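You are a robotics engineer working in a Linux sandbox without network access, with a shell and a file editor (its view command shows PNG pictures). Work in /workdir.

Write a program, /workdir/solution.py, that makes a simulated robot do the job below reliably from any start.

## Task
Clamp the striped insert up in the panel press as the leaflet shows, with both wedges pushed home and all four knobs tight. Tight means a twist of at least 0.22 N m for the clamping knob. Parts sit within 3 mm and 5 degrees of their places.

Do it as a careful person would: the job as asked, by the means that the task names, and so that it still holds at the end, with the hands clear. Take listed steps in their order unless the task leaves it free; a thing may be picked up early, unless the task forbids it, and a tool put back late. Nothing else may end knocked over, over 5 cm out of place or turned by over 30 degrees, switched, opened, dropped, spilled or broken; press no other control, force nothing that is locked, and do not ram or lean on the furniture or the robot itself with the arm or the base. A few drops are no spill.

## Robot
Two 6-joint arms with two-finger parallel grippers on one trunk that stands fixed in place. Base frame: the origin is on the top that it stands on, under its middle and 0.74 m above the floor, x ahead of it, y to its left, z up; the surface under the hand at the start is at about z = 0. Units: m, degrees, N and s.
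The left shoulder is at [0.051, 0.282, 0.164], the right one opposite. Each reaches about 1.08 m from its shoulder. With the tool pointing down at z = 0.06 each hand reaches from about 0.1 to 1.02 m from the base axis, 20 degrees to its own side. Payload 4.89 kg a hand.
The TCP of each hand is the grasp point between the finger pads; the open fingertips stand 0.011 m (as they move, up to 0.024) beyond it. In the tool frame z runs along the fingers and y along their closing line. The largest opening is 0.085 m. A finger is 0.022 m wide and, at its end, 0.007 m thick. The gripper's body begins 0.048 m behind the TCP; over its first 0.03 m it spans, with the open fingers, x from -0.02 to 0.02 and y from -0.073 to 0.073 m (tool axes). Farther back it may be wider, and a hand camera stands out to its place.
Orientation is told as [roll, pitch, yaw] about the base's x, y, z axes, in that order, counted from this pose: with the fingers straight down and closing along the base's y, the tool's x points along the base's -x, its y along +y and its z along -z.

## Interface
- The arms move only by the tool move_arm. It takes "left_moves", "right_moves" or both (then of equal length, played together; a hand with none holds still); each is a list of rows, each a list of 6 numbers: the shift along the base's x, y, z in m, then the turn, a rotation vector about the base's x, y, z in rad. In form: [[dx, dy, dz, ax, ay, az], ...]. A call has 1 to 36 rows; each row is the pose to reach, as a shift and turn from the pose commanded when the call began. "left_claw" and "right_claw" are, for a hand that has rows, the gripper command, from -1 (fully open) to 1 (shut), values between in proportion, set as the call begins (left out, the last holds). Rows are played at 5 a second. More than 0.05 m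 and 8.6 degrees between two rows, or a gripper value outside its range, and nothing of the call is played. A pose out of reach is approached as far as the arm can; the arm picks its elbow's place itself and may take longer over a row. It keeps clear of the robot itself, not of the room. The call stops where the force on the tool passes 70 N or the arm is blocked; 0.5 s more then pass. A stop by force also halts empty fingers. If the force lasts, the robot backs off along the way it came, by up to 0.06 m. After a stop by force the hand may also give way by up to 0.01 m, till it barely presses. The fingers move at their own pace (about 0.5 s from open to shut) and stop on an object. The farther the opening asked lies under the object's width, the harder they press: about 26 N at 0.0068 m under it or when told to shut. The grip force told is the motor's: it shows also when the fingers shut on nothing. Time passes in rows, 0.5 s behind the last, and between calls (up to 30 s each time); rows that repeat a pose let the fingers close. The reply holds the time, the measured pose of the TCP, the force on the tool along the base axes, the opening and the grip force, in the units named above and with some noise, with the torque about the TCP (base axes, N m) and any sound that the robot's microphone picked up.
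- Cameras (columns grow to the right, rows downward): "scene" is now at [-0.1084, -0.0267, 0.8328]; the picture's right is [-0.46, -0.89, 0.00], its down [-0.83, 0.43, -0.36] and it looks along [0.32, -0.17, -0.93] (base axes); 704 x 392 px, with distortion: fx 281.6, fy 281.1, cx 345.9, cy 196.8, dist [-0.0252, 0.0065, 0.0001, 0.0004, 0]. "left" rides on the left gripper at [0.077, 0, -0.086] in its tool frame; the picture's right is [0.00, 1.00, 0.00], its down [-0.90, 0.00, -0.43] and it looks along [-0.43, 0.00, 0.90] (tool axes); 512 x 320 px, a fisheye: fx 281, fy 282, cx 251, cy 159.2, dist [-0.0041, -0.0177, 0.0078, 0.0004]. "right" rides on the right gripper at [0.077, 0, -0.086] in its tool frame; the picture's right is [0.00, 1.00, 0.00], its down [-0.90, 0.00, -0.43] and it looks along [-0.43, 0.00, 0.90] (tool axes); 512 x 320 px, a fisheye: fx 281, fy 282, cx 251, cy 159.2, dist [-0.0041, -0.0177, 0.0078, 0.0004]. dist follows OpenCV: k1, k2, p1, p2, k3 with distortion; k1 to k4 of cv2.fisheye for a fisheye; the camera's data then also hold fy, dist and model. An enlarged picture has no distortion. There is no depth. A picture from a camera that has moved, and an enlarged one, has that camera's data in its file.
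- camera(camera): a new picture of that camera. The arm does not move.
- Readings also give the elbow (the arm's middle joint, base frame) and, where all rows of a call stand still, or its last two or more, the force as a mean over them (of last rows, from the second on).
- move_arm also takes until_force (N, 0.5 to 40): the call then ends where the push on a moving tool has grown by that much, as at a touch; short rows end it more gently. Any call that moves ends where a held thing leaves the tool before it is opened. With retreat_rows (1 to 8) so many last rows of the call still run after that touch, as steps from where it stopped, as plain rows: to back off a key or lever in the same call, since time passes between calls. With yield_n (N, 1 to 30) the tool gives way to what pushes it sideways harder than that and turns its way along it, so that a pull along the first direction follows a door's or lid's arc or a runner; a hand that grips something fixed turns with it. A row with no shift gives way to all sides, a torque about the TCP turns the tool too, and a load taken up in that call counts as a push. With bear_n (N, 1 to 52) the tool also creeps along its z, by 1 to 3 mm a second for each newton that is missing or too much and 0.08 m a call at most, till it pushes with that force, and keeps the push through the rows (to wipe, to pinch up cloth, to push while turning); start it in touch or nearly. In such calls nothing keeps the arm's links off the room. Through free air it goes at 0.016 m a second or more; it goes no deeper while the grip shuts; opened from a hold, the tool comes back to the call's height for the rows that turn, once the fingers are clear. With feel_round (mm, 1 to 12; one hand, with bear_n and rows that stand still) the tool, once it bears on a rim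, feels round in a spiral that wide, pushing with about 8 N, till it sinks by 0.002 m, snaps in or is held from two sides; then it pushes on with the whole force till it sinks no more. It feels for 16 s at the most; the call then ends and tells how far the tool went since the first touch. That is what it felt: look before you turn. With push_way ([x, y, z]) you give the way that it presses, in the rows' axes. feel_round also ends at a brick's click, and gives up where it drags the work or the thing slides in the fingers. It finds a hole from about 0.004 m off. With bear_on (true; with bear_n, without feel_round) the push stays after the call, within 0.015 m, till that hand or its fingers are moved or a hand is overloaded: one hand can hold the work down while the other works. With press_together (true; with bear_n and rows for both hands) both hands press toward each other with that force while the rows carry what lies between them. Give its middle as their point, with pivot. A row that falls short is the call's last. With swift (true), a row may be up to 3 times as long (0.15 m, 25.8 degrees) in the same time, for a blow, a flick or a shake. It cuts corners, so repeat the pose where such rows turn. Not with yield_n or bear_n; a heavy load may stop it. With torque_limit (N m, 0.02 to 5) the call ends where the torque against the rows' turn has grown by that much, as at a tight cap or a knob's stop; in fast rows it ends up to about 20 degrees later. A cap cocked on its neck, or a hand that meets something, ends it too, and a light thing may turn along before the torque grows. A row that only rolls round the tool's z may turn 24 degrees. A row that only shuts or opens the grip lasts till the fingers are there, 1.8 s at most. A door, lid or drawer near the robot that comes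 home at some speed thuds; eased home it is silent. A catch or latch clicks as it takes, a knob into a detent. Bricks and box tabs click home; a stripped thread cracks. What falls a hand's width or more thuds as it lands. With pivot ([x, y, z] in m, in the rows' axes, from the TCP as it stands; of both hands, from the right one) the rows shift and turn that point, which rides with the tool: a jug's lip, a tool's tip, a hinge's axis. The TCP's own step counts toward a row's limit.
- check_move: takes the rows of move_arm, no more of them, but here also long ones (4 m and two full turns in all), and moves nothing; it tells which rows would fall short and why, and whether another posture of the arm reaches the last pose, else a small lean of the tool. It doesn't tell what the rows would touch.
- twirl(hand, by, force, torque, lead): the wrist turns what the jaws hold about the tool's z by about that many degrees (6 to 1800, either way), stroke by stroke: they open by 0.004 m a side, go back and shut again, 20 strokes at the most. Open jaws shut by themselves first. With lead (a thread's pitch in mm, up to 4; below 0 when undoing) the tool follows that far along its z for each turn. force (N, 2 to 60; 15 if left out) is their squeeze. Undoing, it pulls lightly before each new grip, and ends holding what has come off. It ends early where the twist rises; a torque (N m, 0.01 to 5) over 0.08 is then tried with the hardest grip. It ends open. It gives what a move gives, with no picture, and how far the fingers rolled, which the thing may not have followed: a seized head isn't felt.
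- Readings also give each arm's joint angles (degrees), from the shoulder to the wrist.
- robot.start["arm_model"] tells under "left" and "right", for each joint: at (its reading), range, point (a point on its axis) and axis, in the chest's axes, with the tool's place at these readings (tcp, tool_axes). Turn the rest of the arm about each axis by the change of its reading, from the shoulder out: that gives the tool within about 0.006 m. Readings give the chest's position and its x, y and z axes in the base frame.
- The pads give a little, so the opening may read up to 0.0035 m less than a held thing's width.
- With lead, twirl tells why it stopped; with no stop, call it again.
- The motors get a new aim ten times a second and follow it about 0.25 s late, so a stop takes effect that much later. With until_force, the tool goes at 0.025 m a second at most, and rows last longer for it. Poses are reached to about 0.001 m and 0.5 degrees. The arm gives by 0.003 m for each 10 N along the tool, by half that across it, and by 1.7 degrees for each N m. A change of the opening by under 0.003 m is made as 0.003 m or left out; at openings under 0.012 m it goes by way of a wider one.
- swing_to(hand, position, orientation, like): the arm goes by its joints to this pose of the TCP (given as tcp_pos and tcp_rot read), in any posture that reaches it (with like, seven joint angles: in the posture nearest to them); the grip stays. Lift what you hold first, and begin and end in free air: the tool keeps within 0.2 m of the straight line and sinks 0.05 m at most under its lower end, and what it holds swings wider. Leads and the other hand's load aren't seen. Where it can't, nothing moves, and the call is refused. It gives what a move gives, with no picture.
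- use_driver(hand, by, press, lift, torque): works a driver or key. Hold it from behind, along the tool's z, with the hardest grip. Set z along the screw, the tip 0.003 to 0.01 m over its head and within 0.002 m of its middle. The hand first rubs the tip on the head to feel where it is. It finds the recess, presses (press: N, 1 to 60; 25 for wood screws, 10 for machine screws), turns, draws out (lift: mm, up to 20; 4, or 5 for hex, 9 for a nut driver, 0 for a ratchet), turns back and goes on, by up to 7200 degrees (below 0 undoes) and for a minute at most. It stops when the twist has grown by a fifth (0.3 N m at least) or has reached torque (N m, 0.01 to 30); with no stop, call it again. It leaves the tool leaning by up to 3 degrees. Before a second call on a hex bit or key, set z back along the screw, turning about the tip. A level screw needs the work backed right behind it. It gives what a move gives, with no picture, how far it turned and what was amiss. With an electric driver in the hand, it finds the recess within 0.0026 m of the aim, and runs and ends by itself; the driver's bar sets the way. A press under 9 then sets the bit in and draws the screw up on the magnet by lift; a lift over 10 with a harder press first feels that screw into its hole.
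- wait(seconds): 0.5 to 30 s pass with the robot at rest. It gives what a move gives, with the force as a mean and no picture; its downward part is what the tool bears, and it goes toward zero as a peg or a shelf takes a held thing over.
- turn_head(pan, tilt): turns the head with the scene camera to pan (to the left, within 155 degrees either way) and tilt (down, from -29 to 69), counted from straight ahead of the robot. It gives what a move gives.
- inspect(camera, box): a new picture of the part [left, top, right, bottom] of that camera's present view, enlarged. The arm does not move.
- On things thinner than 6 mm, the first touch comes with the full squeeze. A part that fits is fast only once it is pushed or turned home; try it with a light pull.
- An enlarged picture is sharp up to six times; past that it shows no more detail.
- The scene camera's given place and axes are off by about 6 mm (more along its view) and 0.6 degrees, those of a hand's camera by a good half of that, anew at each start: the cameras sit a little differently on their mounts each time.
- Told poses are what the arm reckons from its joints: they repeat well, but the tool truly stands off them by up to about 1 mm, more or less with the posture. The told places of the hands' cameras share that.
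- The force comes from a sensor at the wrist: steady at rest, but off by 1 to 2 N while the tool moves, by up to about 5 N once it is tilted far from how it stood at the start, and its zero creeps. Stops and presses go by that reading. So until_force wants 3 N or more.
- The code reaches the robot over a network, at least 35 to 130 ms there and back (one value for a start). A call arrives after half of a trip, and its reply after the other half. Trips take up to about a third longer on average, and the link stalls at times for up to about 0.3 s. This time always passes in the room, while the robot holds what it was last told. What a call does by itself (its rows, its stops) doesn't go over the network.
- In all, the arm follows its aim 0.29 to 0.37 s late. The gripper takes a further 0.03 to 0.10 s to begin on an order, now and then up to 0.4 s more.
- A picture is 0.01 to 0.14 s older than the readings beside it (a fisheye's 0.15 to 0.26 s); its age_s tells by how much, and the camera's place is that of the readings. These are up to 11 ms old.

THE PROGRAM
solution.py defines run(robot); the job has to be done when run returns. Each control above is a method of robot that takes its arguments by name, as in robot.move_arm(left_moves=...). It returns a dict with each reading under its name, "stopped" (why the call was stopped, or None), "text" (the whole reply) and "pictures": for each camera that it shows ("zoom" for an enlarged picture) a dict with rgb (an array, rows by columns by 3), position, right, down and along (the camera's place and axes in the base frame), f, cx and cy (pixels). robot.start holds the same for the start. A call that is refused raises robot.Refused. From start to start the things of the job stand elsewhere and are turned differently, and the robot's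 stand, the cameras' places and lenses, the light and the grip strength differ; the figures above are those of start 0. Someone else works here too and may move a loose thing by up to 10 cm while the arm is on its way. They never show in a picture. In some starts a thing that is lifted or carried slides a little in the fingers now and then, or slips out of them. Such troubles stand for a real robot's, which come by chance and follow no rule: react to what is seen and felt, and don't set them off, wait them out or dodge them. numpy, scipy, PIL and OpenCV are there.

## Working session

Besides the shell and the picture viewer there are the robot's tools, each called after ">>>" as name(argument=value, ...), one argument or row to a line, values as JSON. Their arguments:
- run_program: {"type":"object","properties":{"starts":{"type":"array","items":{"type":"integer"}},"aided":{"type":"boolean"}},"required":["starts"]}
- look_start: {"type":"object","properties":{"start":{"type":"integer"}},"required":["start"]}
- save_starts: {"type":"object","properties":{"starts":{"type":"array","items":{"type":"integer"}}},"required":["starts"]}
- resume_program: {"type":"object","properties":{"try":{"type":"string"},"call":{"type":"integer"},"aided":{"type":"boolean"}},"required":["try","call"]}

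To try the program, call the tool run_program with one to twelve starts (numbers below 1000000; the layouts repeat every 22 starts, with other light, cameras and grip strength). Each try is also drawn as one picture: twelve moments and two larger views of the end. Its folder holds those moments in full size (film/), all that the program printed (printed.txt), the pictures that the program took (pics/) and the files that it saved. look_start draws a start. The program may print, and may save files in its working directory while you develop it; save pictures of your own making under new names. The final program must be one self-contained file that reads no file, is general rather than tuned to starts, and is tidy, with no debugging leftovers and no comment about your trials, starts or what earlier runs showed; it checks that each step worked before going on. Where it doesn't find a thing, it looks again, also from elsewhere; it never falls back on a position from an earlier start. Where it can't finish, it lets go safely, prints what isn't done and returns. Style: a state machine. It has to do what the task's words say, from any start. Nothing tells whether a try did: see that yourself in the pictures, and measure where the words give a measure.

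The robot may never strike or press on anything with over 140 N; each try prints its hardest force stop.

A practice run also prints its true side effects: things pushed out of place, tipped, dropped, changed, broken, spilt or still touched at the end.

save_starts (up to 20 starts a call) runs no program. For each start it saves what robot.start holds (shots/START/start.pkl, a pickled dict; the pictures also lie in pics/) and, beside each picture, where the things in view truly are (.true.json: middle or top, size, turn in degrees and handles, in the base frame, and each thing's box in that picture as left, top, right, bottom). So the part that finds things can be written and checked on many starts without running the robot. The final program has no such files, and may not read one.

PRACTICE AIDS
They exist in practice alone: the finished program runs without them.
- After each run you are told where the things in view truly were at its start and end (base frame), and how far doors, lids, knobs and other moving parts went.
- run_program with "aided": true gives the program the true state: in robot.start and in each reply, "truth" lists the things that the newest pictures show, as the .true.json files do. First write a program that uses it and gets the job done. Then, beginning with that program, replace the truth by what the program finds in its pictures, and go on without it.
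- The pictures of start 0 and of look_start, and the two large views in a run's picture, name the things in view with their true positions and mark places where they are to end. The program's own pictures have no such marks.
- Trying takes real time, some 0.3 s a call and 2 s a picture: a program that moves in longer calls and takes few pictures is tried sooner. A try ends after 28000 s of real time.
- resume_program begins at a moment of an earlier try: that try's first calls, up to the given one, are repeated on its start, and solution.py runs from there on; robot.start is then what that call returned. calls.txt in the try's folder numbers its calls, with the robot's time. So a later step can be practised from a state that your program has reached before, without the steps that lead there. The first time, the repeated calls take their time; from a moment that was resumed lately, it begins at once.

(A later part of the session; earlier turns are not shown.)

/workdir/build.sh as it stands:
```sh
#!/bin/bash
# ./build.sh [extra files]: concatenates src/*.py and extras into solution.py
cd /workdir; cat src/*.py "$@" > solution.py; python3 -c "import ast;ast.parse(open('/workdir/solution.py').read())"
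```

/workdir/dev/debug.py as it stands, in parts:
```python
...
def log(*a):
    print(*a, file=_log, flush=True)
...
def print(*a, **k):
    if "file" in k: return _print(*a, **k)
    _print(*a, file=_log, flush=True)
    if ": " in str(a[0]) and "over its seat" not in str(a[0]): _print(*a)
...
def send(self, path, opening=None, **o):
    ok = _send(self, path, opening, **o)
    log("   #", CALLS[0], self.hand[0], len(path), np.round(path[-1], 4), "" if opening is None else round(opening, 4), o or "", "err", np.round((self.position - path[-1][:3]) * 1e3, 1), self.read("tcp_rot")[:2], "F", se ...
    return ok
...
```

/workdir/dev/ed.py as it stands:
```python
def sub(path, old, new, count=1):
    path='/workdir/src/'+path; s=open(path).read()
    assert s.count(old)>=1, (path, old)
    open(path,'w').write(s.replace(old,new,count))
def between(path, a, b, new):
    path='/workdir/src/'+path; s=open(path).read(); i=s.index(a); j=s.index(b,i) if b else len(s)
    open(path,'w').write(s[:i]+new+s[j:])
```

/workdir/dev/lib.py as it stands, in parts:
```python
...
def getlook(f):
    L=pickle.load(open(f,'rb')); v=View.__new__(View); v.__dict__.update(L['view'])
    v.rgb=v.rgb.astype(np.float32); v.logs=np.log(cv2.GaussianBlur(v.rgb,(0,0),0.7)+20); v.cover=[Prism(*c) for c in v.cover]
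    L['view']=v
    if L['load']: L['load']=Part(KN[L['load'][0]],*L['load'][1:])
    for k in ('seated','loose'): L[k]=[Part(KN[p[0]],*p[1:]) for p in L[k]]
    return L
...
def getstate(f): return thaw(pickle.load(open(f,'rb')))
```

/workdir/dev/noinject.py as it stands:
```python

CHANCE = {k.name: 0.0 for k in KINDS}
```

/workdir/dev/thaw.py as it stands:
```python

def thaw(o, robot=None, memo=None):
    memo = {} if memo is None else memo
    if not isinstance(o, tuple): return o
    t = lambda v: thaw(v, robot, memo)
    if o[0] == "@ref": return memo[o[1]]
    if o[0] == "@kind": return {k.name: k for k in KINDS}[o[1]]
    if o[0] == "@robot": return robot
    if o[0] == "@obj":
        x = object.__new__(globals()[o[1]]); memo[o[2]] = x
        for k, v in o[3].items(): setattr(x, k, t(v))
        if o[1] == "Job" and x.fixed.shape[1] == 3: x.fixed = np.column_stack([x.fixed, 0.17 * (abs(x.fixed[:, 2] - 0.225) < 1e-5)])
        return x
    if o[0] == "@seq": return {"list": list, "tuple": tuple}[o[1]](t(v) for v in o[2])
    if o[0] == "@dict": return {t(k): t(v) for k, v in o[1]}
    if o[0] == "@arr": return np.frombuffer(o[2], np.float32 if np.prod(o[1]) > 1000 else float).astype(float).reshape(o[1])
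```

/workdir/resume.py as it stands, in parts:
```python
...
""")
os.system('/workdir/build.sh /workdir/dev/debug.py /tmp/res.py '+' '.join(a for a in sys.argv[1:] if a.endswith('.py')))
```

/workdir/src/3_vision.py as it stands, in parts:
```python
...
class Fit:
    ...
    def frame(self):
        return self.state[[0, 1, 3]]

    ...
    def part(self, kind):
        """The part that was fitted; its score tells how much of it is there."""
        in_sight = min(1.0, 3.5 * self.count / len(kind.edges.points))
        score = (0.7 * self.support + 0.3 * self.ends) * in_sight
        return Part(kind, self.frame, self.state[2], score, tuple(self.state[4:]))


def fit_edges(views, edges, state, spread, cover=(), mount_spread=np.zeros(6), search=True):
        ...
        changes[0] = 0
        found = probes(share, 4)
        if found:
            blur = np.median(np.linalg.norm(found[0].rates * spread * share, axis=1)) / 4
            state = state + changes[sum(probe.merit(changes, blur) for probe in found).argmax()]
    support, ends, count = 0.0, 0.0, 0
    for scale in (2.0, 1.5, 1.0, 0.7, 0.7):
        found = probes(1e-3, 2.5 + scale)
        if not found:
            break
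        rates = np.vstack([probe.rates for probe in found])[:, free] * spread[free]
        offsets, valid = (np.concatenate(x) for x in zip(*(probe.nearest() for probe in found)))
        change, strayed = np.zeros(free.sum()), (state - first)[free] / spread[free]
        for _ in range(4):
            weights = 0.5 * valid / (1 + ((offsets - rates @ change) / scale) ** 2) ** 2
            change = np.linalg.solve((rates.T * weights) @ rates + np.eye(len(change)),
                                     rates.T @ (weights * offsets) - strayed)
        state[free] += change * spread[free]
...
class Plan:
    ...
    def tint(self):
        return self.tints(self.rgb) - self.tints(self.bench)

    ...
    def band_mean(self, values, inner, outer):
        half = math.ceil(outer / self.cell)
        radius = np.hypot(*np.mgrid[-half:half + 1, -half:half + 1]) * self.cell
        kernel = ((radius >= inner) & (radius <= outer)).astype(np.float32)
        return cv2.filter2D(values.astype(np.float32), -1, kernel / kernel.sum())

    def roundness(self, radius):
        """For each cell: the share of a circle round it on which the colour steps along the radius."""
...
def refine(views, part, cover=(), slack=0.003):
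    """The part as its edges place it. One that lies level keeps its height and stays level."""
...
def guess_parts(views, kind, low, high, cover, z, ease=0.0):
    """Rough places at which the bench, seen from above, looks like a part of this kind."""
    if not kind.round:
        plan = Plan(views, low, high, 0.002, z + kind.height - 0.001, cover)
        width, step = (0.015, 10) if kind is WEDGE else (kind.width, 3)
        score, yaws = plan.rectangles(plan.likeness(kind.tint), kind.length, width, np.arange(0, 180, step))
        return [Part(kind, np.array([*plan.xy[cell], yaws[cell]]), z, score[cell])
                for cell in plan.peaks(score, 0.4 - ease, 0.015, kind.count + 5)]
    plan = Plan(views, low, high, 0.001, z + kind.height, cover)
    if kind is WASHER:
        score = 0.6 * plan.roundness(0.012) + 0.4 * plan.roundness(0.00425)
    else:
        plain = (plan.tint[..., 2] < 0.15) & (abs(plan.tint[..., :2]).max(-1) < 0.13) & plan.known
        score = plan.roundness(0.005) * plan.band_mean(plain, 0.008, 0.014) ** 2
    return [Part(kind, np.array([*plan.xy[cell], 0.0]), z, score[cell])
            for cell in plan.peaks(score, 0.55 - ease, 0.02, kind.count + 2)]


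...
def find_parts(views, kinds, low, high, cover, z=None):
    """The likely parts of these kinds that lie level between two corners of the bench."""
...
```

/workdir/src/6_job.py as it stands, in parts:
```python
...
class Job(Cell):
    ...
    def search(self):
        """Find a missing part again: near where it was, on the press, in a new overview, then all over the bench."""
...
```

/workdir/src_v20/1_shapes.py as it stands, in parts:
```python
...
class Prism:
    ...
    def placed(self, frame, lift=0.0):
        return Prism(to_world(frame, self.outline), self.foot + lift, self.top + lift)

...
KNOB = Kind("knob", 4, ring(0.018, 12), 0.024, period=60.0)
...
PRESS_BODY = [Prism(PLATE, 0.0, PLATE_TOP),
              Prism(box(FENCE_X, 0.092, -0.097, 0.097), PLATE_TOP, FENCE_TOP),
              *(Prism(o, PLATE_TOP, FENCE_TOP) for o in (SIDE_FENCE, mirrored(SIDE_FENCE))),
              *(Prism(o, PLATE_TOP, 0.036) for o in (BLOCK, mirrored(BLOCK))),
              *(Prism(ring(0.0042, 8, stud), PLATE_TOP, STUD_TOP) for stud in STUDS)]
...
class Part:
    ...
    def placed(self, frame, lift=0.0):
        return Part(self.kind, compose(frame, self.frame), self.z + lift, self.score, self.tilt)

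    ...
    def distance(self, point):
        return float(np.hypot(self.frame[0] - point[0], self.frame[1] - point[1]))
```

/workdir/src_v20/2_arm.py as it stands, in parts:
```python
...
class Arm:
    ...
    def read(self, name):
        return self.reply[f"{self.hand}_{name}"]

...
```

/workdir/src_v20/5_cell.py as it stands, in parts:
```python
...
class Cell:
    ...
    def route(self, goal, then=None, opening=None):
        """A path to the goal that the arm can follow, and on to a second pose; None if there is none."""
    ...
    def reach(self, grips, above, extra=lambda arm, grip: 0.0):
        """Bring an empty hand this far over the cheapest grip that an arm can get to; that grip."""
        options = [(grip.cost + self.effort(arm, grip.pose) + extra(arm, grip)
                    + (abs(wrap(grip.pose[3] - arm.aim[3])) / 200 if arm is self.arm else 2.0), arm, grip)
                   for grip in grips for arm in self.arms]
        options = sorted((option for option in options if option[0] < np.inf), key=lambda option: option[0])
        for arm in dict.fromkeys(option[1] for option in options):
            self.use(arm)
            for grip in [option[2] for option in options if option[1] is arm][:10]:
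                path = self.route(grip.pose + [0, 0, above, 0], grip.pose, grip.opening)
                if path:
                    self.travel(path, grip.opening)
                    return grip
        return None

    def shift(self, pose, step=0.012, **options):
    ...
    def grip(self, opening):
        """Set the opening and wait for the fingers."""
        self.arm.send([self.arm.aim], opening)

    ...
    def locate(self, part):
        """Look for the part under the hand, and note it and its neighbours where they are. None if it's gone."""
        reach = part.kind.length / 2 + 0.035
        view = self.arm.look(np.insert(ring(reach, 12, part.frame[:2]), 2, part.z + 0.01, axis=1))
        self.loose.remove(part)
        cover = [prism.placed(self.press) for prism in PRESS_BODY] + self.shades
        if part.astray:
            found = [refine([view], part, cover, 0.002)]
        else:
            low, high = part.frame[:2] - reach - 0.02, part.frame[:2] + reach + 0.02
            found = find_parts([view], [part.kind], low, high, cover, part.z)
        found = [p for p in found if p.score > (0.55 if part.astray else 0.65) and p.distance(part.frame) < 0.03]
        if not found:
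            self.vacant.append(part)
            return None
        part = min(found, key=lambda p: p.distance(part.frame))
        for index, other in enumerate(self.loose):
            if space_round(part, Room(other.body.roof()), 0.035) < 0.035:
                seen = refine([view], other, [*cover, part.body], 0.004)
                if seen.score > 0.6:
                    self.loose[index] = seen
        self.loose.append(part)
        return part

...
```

>>> resume_program(
  try="029_start19",
  call=125,
)

```text
start 19: the program ran to its end; ended at 266 s after 16 calls; force stops 0; side effects: none; picture: runs/030_start19/film.png
truly, at the start (base frame, m): maple stave middle [0.059, -0.273, 0.007], turned -139.0 degrees; walnut strip middle [0.223, -0.392, 0.007], turned -77.0 degrees; padauk stave middle [0.31, -0.337, 0.007], turned -94.0 degrees; walnut strip middle [0.357, -0.333, 0.007], turned -89.0 degrees; maple stave middle [0.409, -0.386, 0.007], turned -93.0 degrees; pressure bar middle [0.542, -0.429, 0.006], turned 34.0 degrees; wedge middle [0.08, 0.059, 0.006], turned -83.0 degrees; caul middle [0.255, 0.014, 0.01], turned -89.0 degrees; wedge middle [0.469, 0.221, 0.006], turned -147.0 degrees; caul middle [0.306, 0.069, 0.01], turned -95.0 degrees; thick washer middle [0.21, 0.158, 0.013], turned -90.0 degrees; thick washer middle [0.27, 0.158, 0.013], turned -90.0 degrees; thick washer middle [0.33, 0.158, 0.013], turned -90.0 degrees; thick washer middle [0.375, 0.161, 0.013], turned -89.0 degrees; clamping knob middle [0.136, 0.276, 0.012], turned 175.0 degrees; clamping knob middle [0.569, 0.257, 0.012], turned 45.0 degrees
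truly, at the end (base frame, m): maple stave middle [0.059, -0.273, 0.007], turned -139.0 degrees; walnut strip middle [0.223, -0.392, 0.007], turned -77.0 degrees; padauk stave middle [0.317, -0.12, 0.031], turned -90.0 degrees; walnut strip middle [0.341, -0.12, 0.031], turned -90.0 degrees; maple stave middle [0.365, -0.12, 0.031], turned -90.0 degrees; pressure bar middle [0.542, -0.429, 0.006], turned 34.0 degrees; wedge middle [0.08, 0.059, 0.006], turned -83.0 degrees; caul middle [0.255, 0.014, 0.01], turned -89.0 degrees; wedge middle [0.469, 0.221, 0.006], turned -147.0 degrees; caul middle [0.306, 0.069, 0.01], turned -95.0 degrees; thick washer middle [0.21, 0.158, 0.013], turned -90.0 degrees; thick washer middle [0.27, 0.158, 0.013], turned -90.0 degrees; thick washer middle [0.33, 0.158, 0.013], turned -90.0 degrees; thick washer middle [0.375, 0.161, 0.013], turned -89.0 degrees; clamping knob middle [0.136, 0.276, 0.012], turned 175.0 degrees; clamping knob middle [0.569, 0.257, 0.012], turned 45.0 degrees
```

```bash
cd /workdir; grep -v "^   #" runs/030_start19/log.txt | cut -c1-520
```

```text
[  0.2194  -0.3804   0.0285 282.4278] 26 0 every row is in reach
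[  0.2194  -0.3804   0.0285 282.4278] 27 1 left hand would fall short: row 27 (row 27: the arm would meet the robot's body; short by 0.013 m and 0.0 degrees; no clear posture reaches the last pose from here; it does with the tool turned by [-3.0, 15.0, 0.0] degrees about the base axes)
[  0.2194  -0.3804   0.0285 282.4278] 30 4 left hand would fall short: row 30 (row 30: the arm would meet the robot's body; short by 0.013 m and 0.0 degrees; no clear posture reaches the last pose from here; it does with the tool turned by [-3.0, 15.0, 0.0] degrees about the base axes)
[  0.2194  -0.3804   0.0285 282.4278] 26 0 every row is in reach
[  0.2194  -0.3804   0.0285 282.4278] 27 1 left hand would fall short: row 27 (row 27: the arm would meet the robot's body; short by 0.013 m and 0.0 degrees; no clear posture reaches the last pose from here; it does with the tool turned by [-3.0, 15.0, 0.0] degrees about the base axes)
[  0.2194  -0.3804   0.0285 282.4278] 30 4 left hand would fall short: row 30 (row 30: the arm would meet the robot's body; short by 0.013 m and 0.0 degrees; no clear posture reaches the last pose from here; it does with the tool turned by [-3.0, 15.0, 0.0] degrees about the base axes)
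[  0.2142  -0.357    0.0285 282.4278] 26 0 every row is in reach
[  0.2142  -0.357    0.0285 282.4278] 27 1 left hand would fall short: row 27 (row 27: the arm would meet the robot's body; short by 0.008 m and 0.0 degrees; no clear posture reaches the last pose from here; it does with the tool turned by [-3.0, 15.0, 0.0] degrees about the base axes)
[  0.2142  -0.357    0.0285 282.4278] 30 4 left hand would fall short: row 30 (row 30: the arm would meet the robot's body; short by 0.008 m and 0.0 degrees; no clear posture reaches the last pose from here; it does with the tool turned by [-3.0, 15.0, 0.0] degrees about the base axes)
[  0.2142  -0.357    0.0285 282.4278] 26 0 every row is in reach
[  0.2142  -0.357    0.0285 282.4278] 27 1 left hand would fall short: row 27 (row 27: the arm would meet the robot's body; short by 0.008 m and 0.0 degrees; no clear posture reaches the last pose from here; it does with the tool turned by [-3.0, 15.0, 0.0] degrees about the base axes)
[  0.2142  -0.357    0.0285 282.4278] 30 4 left hand would fall short: row 30 (row 30: the arm would meet the robot's body; short by 0.008 m and 0.0 degrees; no clear posture reaches the last pose from here; it does with the tool turned by [-3.0, 15.0, 0.0] degrees about the base axes)
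```

```bash
cd /workdir && cat dev/t_survey.py | head -50; PYTHONPATH=dev python3 - <<'E'
from ed import *
sub('5_cell.py','''                path = self.route(grip.pose + [0, 0, above, 0], grip.pose, grip.opening)
                if path:
''','''                path = self.route(grip.pose + [0, 0, above, 0], grip.pose, grip.opening)
                if not path and arm.width > grip.opening + 0.01:
                    self.grip(grip.opening)
                    path = self.route(grip.pose + [0, 0, above, 0], grip.pose, grip.opening)
                if path:
''')
between('5_cell.py','''        if part.astray:
            found = [refine''','''        if not found:
            self.vacant''','''        low, high = part.frame[:2] - reach - 0.02, part.frame[:2] + reach + 0.02
        found = [] if part.astray else find_parts([view], [part.kind], low, high, cover, part.z)
        found = [p for p in found if p.score > 0.65 and p.distance(part.frame) < 0.03]
        if not found:
            found = [p for p in [refine([view], part, cover, 0.002)] if p.score > (0.55 if part.astray else 0.75)]
''')
sub('3_vision.py','''        plain = (plan.tint[..., 2] < 0.15) & (abs(plan.tint[..., :2]).max(-1) < 0.13) & plan.known
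        score = plan.roundness(0.005) * plan.band_mean(plain, 0.008, 0.014) ** 2
''','''        grey = (abs(plan.tint[..., :2]).max(-1) < 0.13) & plan.known
        dull = np.clip((0.6 - plan.tint[..., 2]) / 0.4, 0, 1)
        score = plan.roundness(0.005) * plan.band_mean(grey * dull, 0.008, 0.014) ** 2
''')
E
grep -B3 "isn't where it was seen" runs/02[89]_start*/log.txt | grep "inspect\|isn't" | sed 's/runs.//; s/.log.txt//; s/inspect.*//' | paste - - | awk '{print $1,$3,$5,$6}' | uniq
```

```text
from lib import *
for d in sys.argv[1:]:
    s=int(d.split('start')[1]);t0=time.time()
    V=[View(load(f)) for f in sorted(glob.glob(d+'/pics/*zoom.png'))[:4]]
    f=find_press(V);t1=time.time()
    V=[v.within(np.zeros(3),f.state[2]) for v in V]
    lf=find_leaflet(V,f.frame); back=find_back_edge(V,f.frame)
    cover=[p.placed(f.frame) for p in PRESS_BODY]+POST[:2]+[LEAFLET_SHADE.placed(lf)]
    P=find_parts(V,KINDS,(-.12,-.62),(.72,.62),cover)
    o=f"{s} b{back:.3f} t{time.time()-t1:.0f}"
    T=truth(s)
    for k in KINDS:
        o+=' '+k.name[:4]+':'
        for p in P:
            if p.kind is k:
                t=min((t for t in T if k.name in t['name']),key=lambda t:p.distance(t['centre']))
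                dd=p.distance(t['centre'])
                o+=f"{p.score*100:.0f}"+(" " if dd<.025 else f"@{p.frame[0]:.2f},{p.frame[1]:.2f} ")
    print(o)
028_start17- 407 the knob
029_start11- 74 the maple
029_start13- 660 the knob
029_start13- 674 the knob
029_start13- 688 the knob
029_start13- 702 the knob
029_start13- 716 the knob
029_start13- 730 the knob
029_start13- 744 the knob
029_start13- 758 the knob
029_start13- 772 the knob
029_start13- 786 the knob
029_start14- 248 the wedge
029_start15- 401 the washer
029_start2- 70 the maple
029_start7- 495 the knob
```

```bash
cd /workdir && cat > dev/t_locate.py <<'E'
from lib import *
import re
for d in sorted(glob.glob('/workdir/runs/02[89]_start*')):
    L=open(d+'/log.txt').read().splitlines(); out=[]
    for i,l in enumerate(L):
        if l.startswith('== close_in knob') or l.startswith("approach: the knob isn't"):
            n=int(re.search(r'# (\d+) inspect',L[i-1]).group(1))
            a=[x for x in L[:i] if x.startswith('== approach')][-1]
            j=getstate(f"{d}/state_{a.split('call ')[1].split()[0]}_approach.pkl")
            K=getlook(f'{d}/look_{n}.pkl'); view=K['view']
            part=min((p for p in j.loose if p.kind is KNOB),key=lambda p:p.distance(K['pose']))
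            if part.astray: continue
            cover=[prism.placed(K['press']) for prism in PRESS_BODY]+j.shades
            low,high=part.frame[:2]-.073,part.frame[:2]+.073
            G=guess_parts([view],KNOB,low,high,cover,0.0)
            F=[p for p in find_parts([view],[KNOB],low,high,cover,0.0) if p.distance(part.frame)<.03]
            r=refine([view],part,cover,.002)
            out.append(('!' if l[0]=='a' else '')+f"{len(G)}:{F[0].score*100 if F else 0:.0f}/{r.score*100:.0f}")
    print(d.split('/')[-1],*out,flush=True)
E
cd dev && (python3 t_locate.py > /tmp/loc.txt 2>&1 &) ; python3 t_survey.py /workdir/runs/029_start{2,5,6,7,8,11,13,14,15,16,18,19} 2>&1 | sed 's/mapl.*wash/wash/'; sleep 20; cat /tmp/loc.txt
```

```text
2 b0.389 t45 wash:100 100 100 100 58@0.22,0.60  knob:100@0.46,0.24 99 96 95@0.11,0.13 77@0.11,0.36 59@0.02,-0.38 
5 b0.380 t47 wash:100 100 100 100  knob:100 100 99@0.09,0.07 99@0.39,0.30 76@0.11,0.38 66@0.01,0.38 
6 b0.380 t22 wash:100 100 100 100 60@0.18,0.16  knob:100@0.43,0.22 99@0.59,0.17 98 97 79@0.57,0.17 74@0.10,0.38 
7 b0.380 t21 wash:100 100 100 100  knob:100@0.11,0.15 100 100@0.34,0.25 99 73@0.12,0.38 
8 b0.380 t19 wash:100 100 100 100 59@0.18,0.19 53@0.21,0.61  knob:100 100@0.45,0.20 100 99@0.06,0.09 76@0.10,0.37 60@0.00,-0.38 
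11 b0.383 t19 wash:100 100 100 100  knob:100 100@0.29,0.30 99 98@0.59,0.14 68@0.10,0.38 65@0.10,-0.37 
13 b0.386 t20 wash:100 100 100 100 58@0.54,0.16  knob:100 100@0.05,0.27 97 80@0.12,0.37 70@0.02,0.37 
14 b0.383 t19 wash:100 100 100 99  knob:100 99 97@0.54,0.26 96@0.31,0.29 73@0.11,0.37 60@0.01,0.37 
15 b0.392 t20 wash:100 100 100 86  knob:100 100@0.46,0.36 98 98@0.47,-0.07 79@0.11,0.38 67@0.02,-0.37 
16 b0.386 t19 wash:100 100 100 100  knob:100@0.23,0.34 100 100 98@0.51,0.25 73@0.11,0.37 71@0.02,-0.37 
18 b0.383 t20 wash:100 100 100 100  knob:100@0.36,0.33 99 99 96@0.61,0.18 85@0.11,0.37 75@0.01,-0.38 
19 b0.386 t19 wash:100 100 100 100  knob:100@0.26,0.26 100@0.44,0.29 100 98 77@0.12,0.38 64@0.01,-0.37 
028_start0 1:89/90 1:90/80 1:88/77 1:93/86
028_start1 1:98/96 1:93/91 1:99/93 1:98/97 1:99/98
028_start10 1:84/69 1:86/70 1:97/95 1:97/95 1:97/96
028_start12 1:99/99 1:98/96 1:88/77 1:99/93 1:89/87
028_start17 !0:0/1 1:98/96 1:91/84 1:87/73 2:91/80 1:91/92
028_start3 1:88/77 1:84/68 1:86/73 1:88/77 1:94/88
028_start4 1:87/73 1:97/96 1:96/92 1:88/74
028_start5
028_start6 1:100/100 1:98/96 1:96/91 1:95/93 1:96/94
028_start7
028_start8
028_start9 1:100/100 1:99/97 1:90/81 1:86/75
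029_start11 1:93/88 1:99/97 1:85/69 2:83/65 1:82/64
029_start13 1:96/93 1:97/94 1:97/96 1:99/94 !2:92/85 !2:93/86 !2:92/86 !2:92/88 !2:91/83 !2:92/88 !2:90/78 !2:91/85 !2:89/80 !2:92/86
029_start14 1:96/93 1:93/85 1:91/80 2:90/83
029_start15 1:98/96 1:100/100 1:90/78 1:93/74
029_start16 1:86/83 1:90/82 1:100/100 1:100/99
029_start18 1:86/72 1:84/75 2:98/96 1:93/87 1:88/77 2:87/75 1:96/78
029_start19 1:88/66 2:86/71 1:88/76 1:84/68 1:85/70
029_start2 1:85/70 1:90/72 1:87/74 1:98/96
029_start5 1:99/99 1:95/91 1:98/99 1:96/96 1:100/100
029_start6 1:100/99 2:97/88 1:97/94 2:97/94 2:94/85 1:99/96
029_start7 1:91/82 1:89/77 !1:78/60 1:85/70 1:86/75
029_start8 1:83/66 1:84/69 1:87/72 1:96/86
```

```bash
cd /workdir; for s in 2 5 6 7 8 11 14 15 16 18 19; do echo -n "$s: "; grep wound runs/029_start$s/log.txt | awk '{printf "%s ", $2}'; echo; done; grep -B3 "wound" runs/029_start6/log.txt | tail -8 | sed 's/  */ /g' | cut -c1-260
```

```text
2: 1440 1440 1440 1440 524 387 522 420 27 14 40 14 8 
5: 1440 1440 1440 1440 526 387 525 372 0 14 1 4 
6: 1440 1440 1440 1440 521 376 524 395 0 23 1 45 1 
7: 1440 1440 1440 1440 523 370 521 376 1 5 3 21 
8: 1440 1440 1440 1440 523 364 522 366 22 12 1 8 
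11: 1440 1440 1440 1440 525 383 523 381 1 19 1 2 
14: 1440 1440 1440 1440 522 381 522 369 1 4 1 24 
15: 1440 1440 1440 1440 520 372 520 388 2 45 2 16 1 
16: 1440 1440 1440 1440 522 375 521 381 0 9 3 3 
18: 1440 1440 1440 1440 520 370 521 388 2 10 1 4 
19: 1440 1440 1440 1440 530 368 521 382 2 46 23 4 1 
 # 649 l 1 [ 0.2 -0.0595 0.0969 56.2999] 0.043 err [ 0. 0. -0.1] [-0.1, -0.1] F [-0.2 -0.8 -0.3] w 0.0436 
 # 650 l 4 [ 0.2 -0.0595 0.125 56.2999] err [ 0.1 -0.1 0.5] [-0.1, -0.1] F [-0.2 -0.1 -0.8] w 0.0436 
 wound 45
--
 # 655 l 36 [ 0.1994 -0.06 0.0961 -218.25 ] {'torque_limit': 0.4} err [-0.1 0.4 1.8] [0.0, -0.1] F [-0.3 -0.7 -0.1] w 0.0356 stopped in row 2 (left hand): the torque grew by the amount asked; the commanded pose is now the measured one
 # 656 l 1 [ 0.1993 -0.0596 0.0979 101.1 ] 0.043 err [ 0. 0. -0.1] [-0.1, -0.1] F [-0.8 -0.7 -0.5] w 0.0432 
 # 657 l 4 [ 0.1993 -0.0596 0.125 101.1 ] err [-0.2 -0.1 0.2] [-0.1, -0.1] F [-0.4 -0.9 -0.8] w 0.0432 
 wound 1
```

View /workdir/runs/029_start6/film.png

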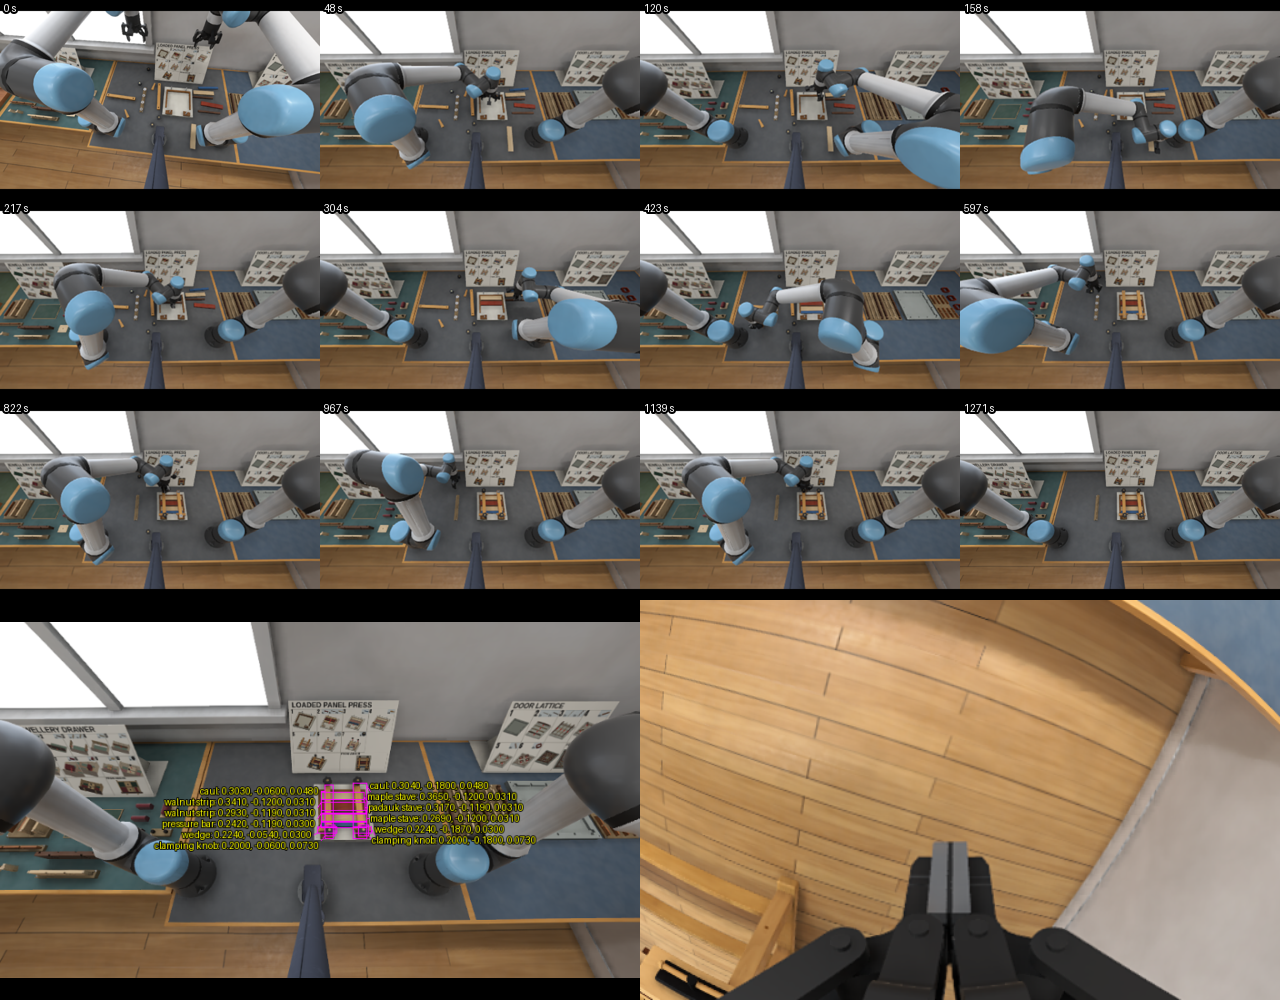

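```bash
cd /workdir && python3 - <<'E'
s=open('dev/debug.py').read()
s=s.replace('''"w", self.width, (self.reply''','''"w", self.width, "g", self.read("grasp_force"), *(["T", self.read("wrist_torque")[2]] if "torque_limit" in o else []), (self.reply''')
open('dev/debug.py','w').write(s)
E
python3 dev/lint.py && ./build.sh dev/debug.py dev/inject.py dev/noinject.py && rm -rf src_v21 && cp -r src src_v21
```

```text
2213 lines; long: []
```

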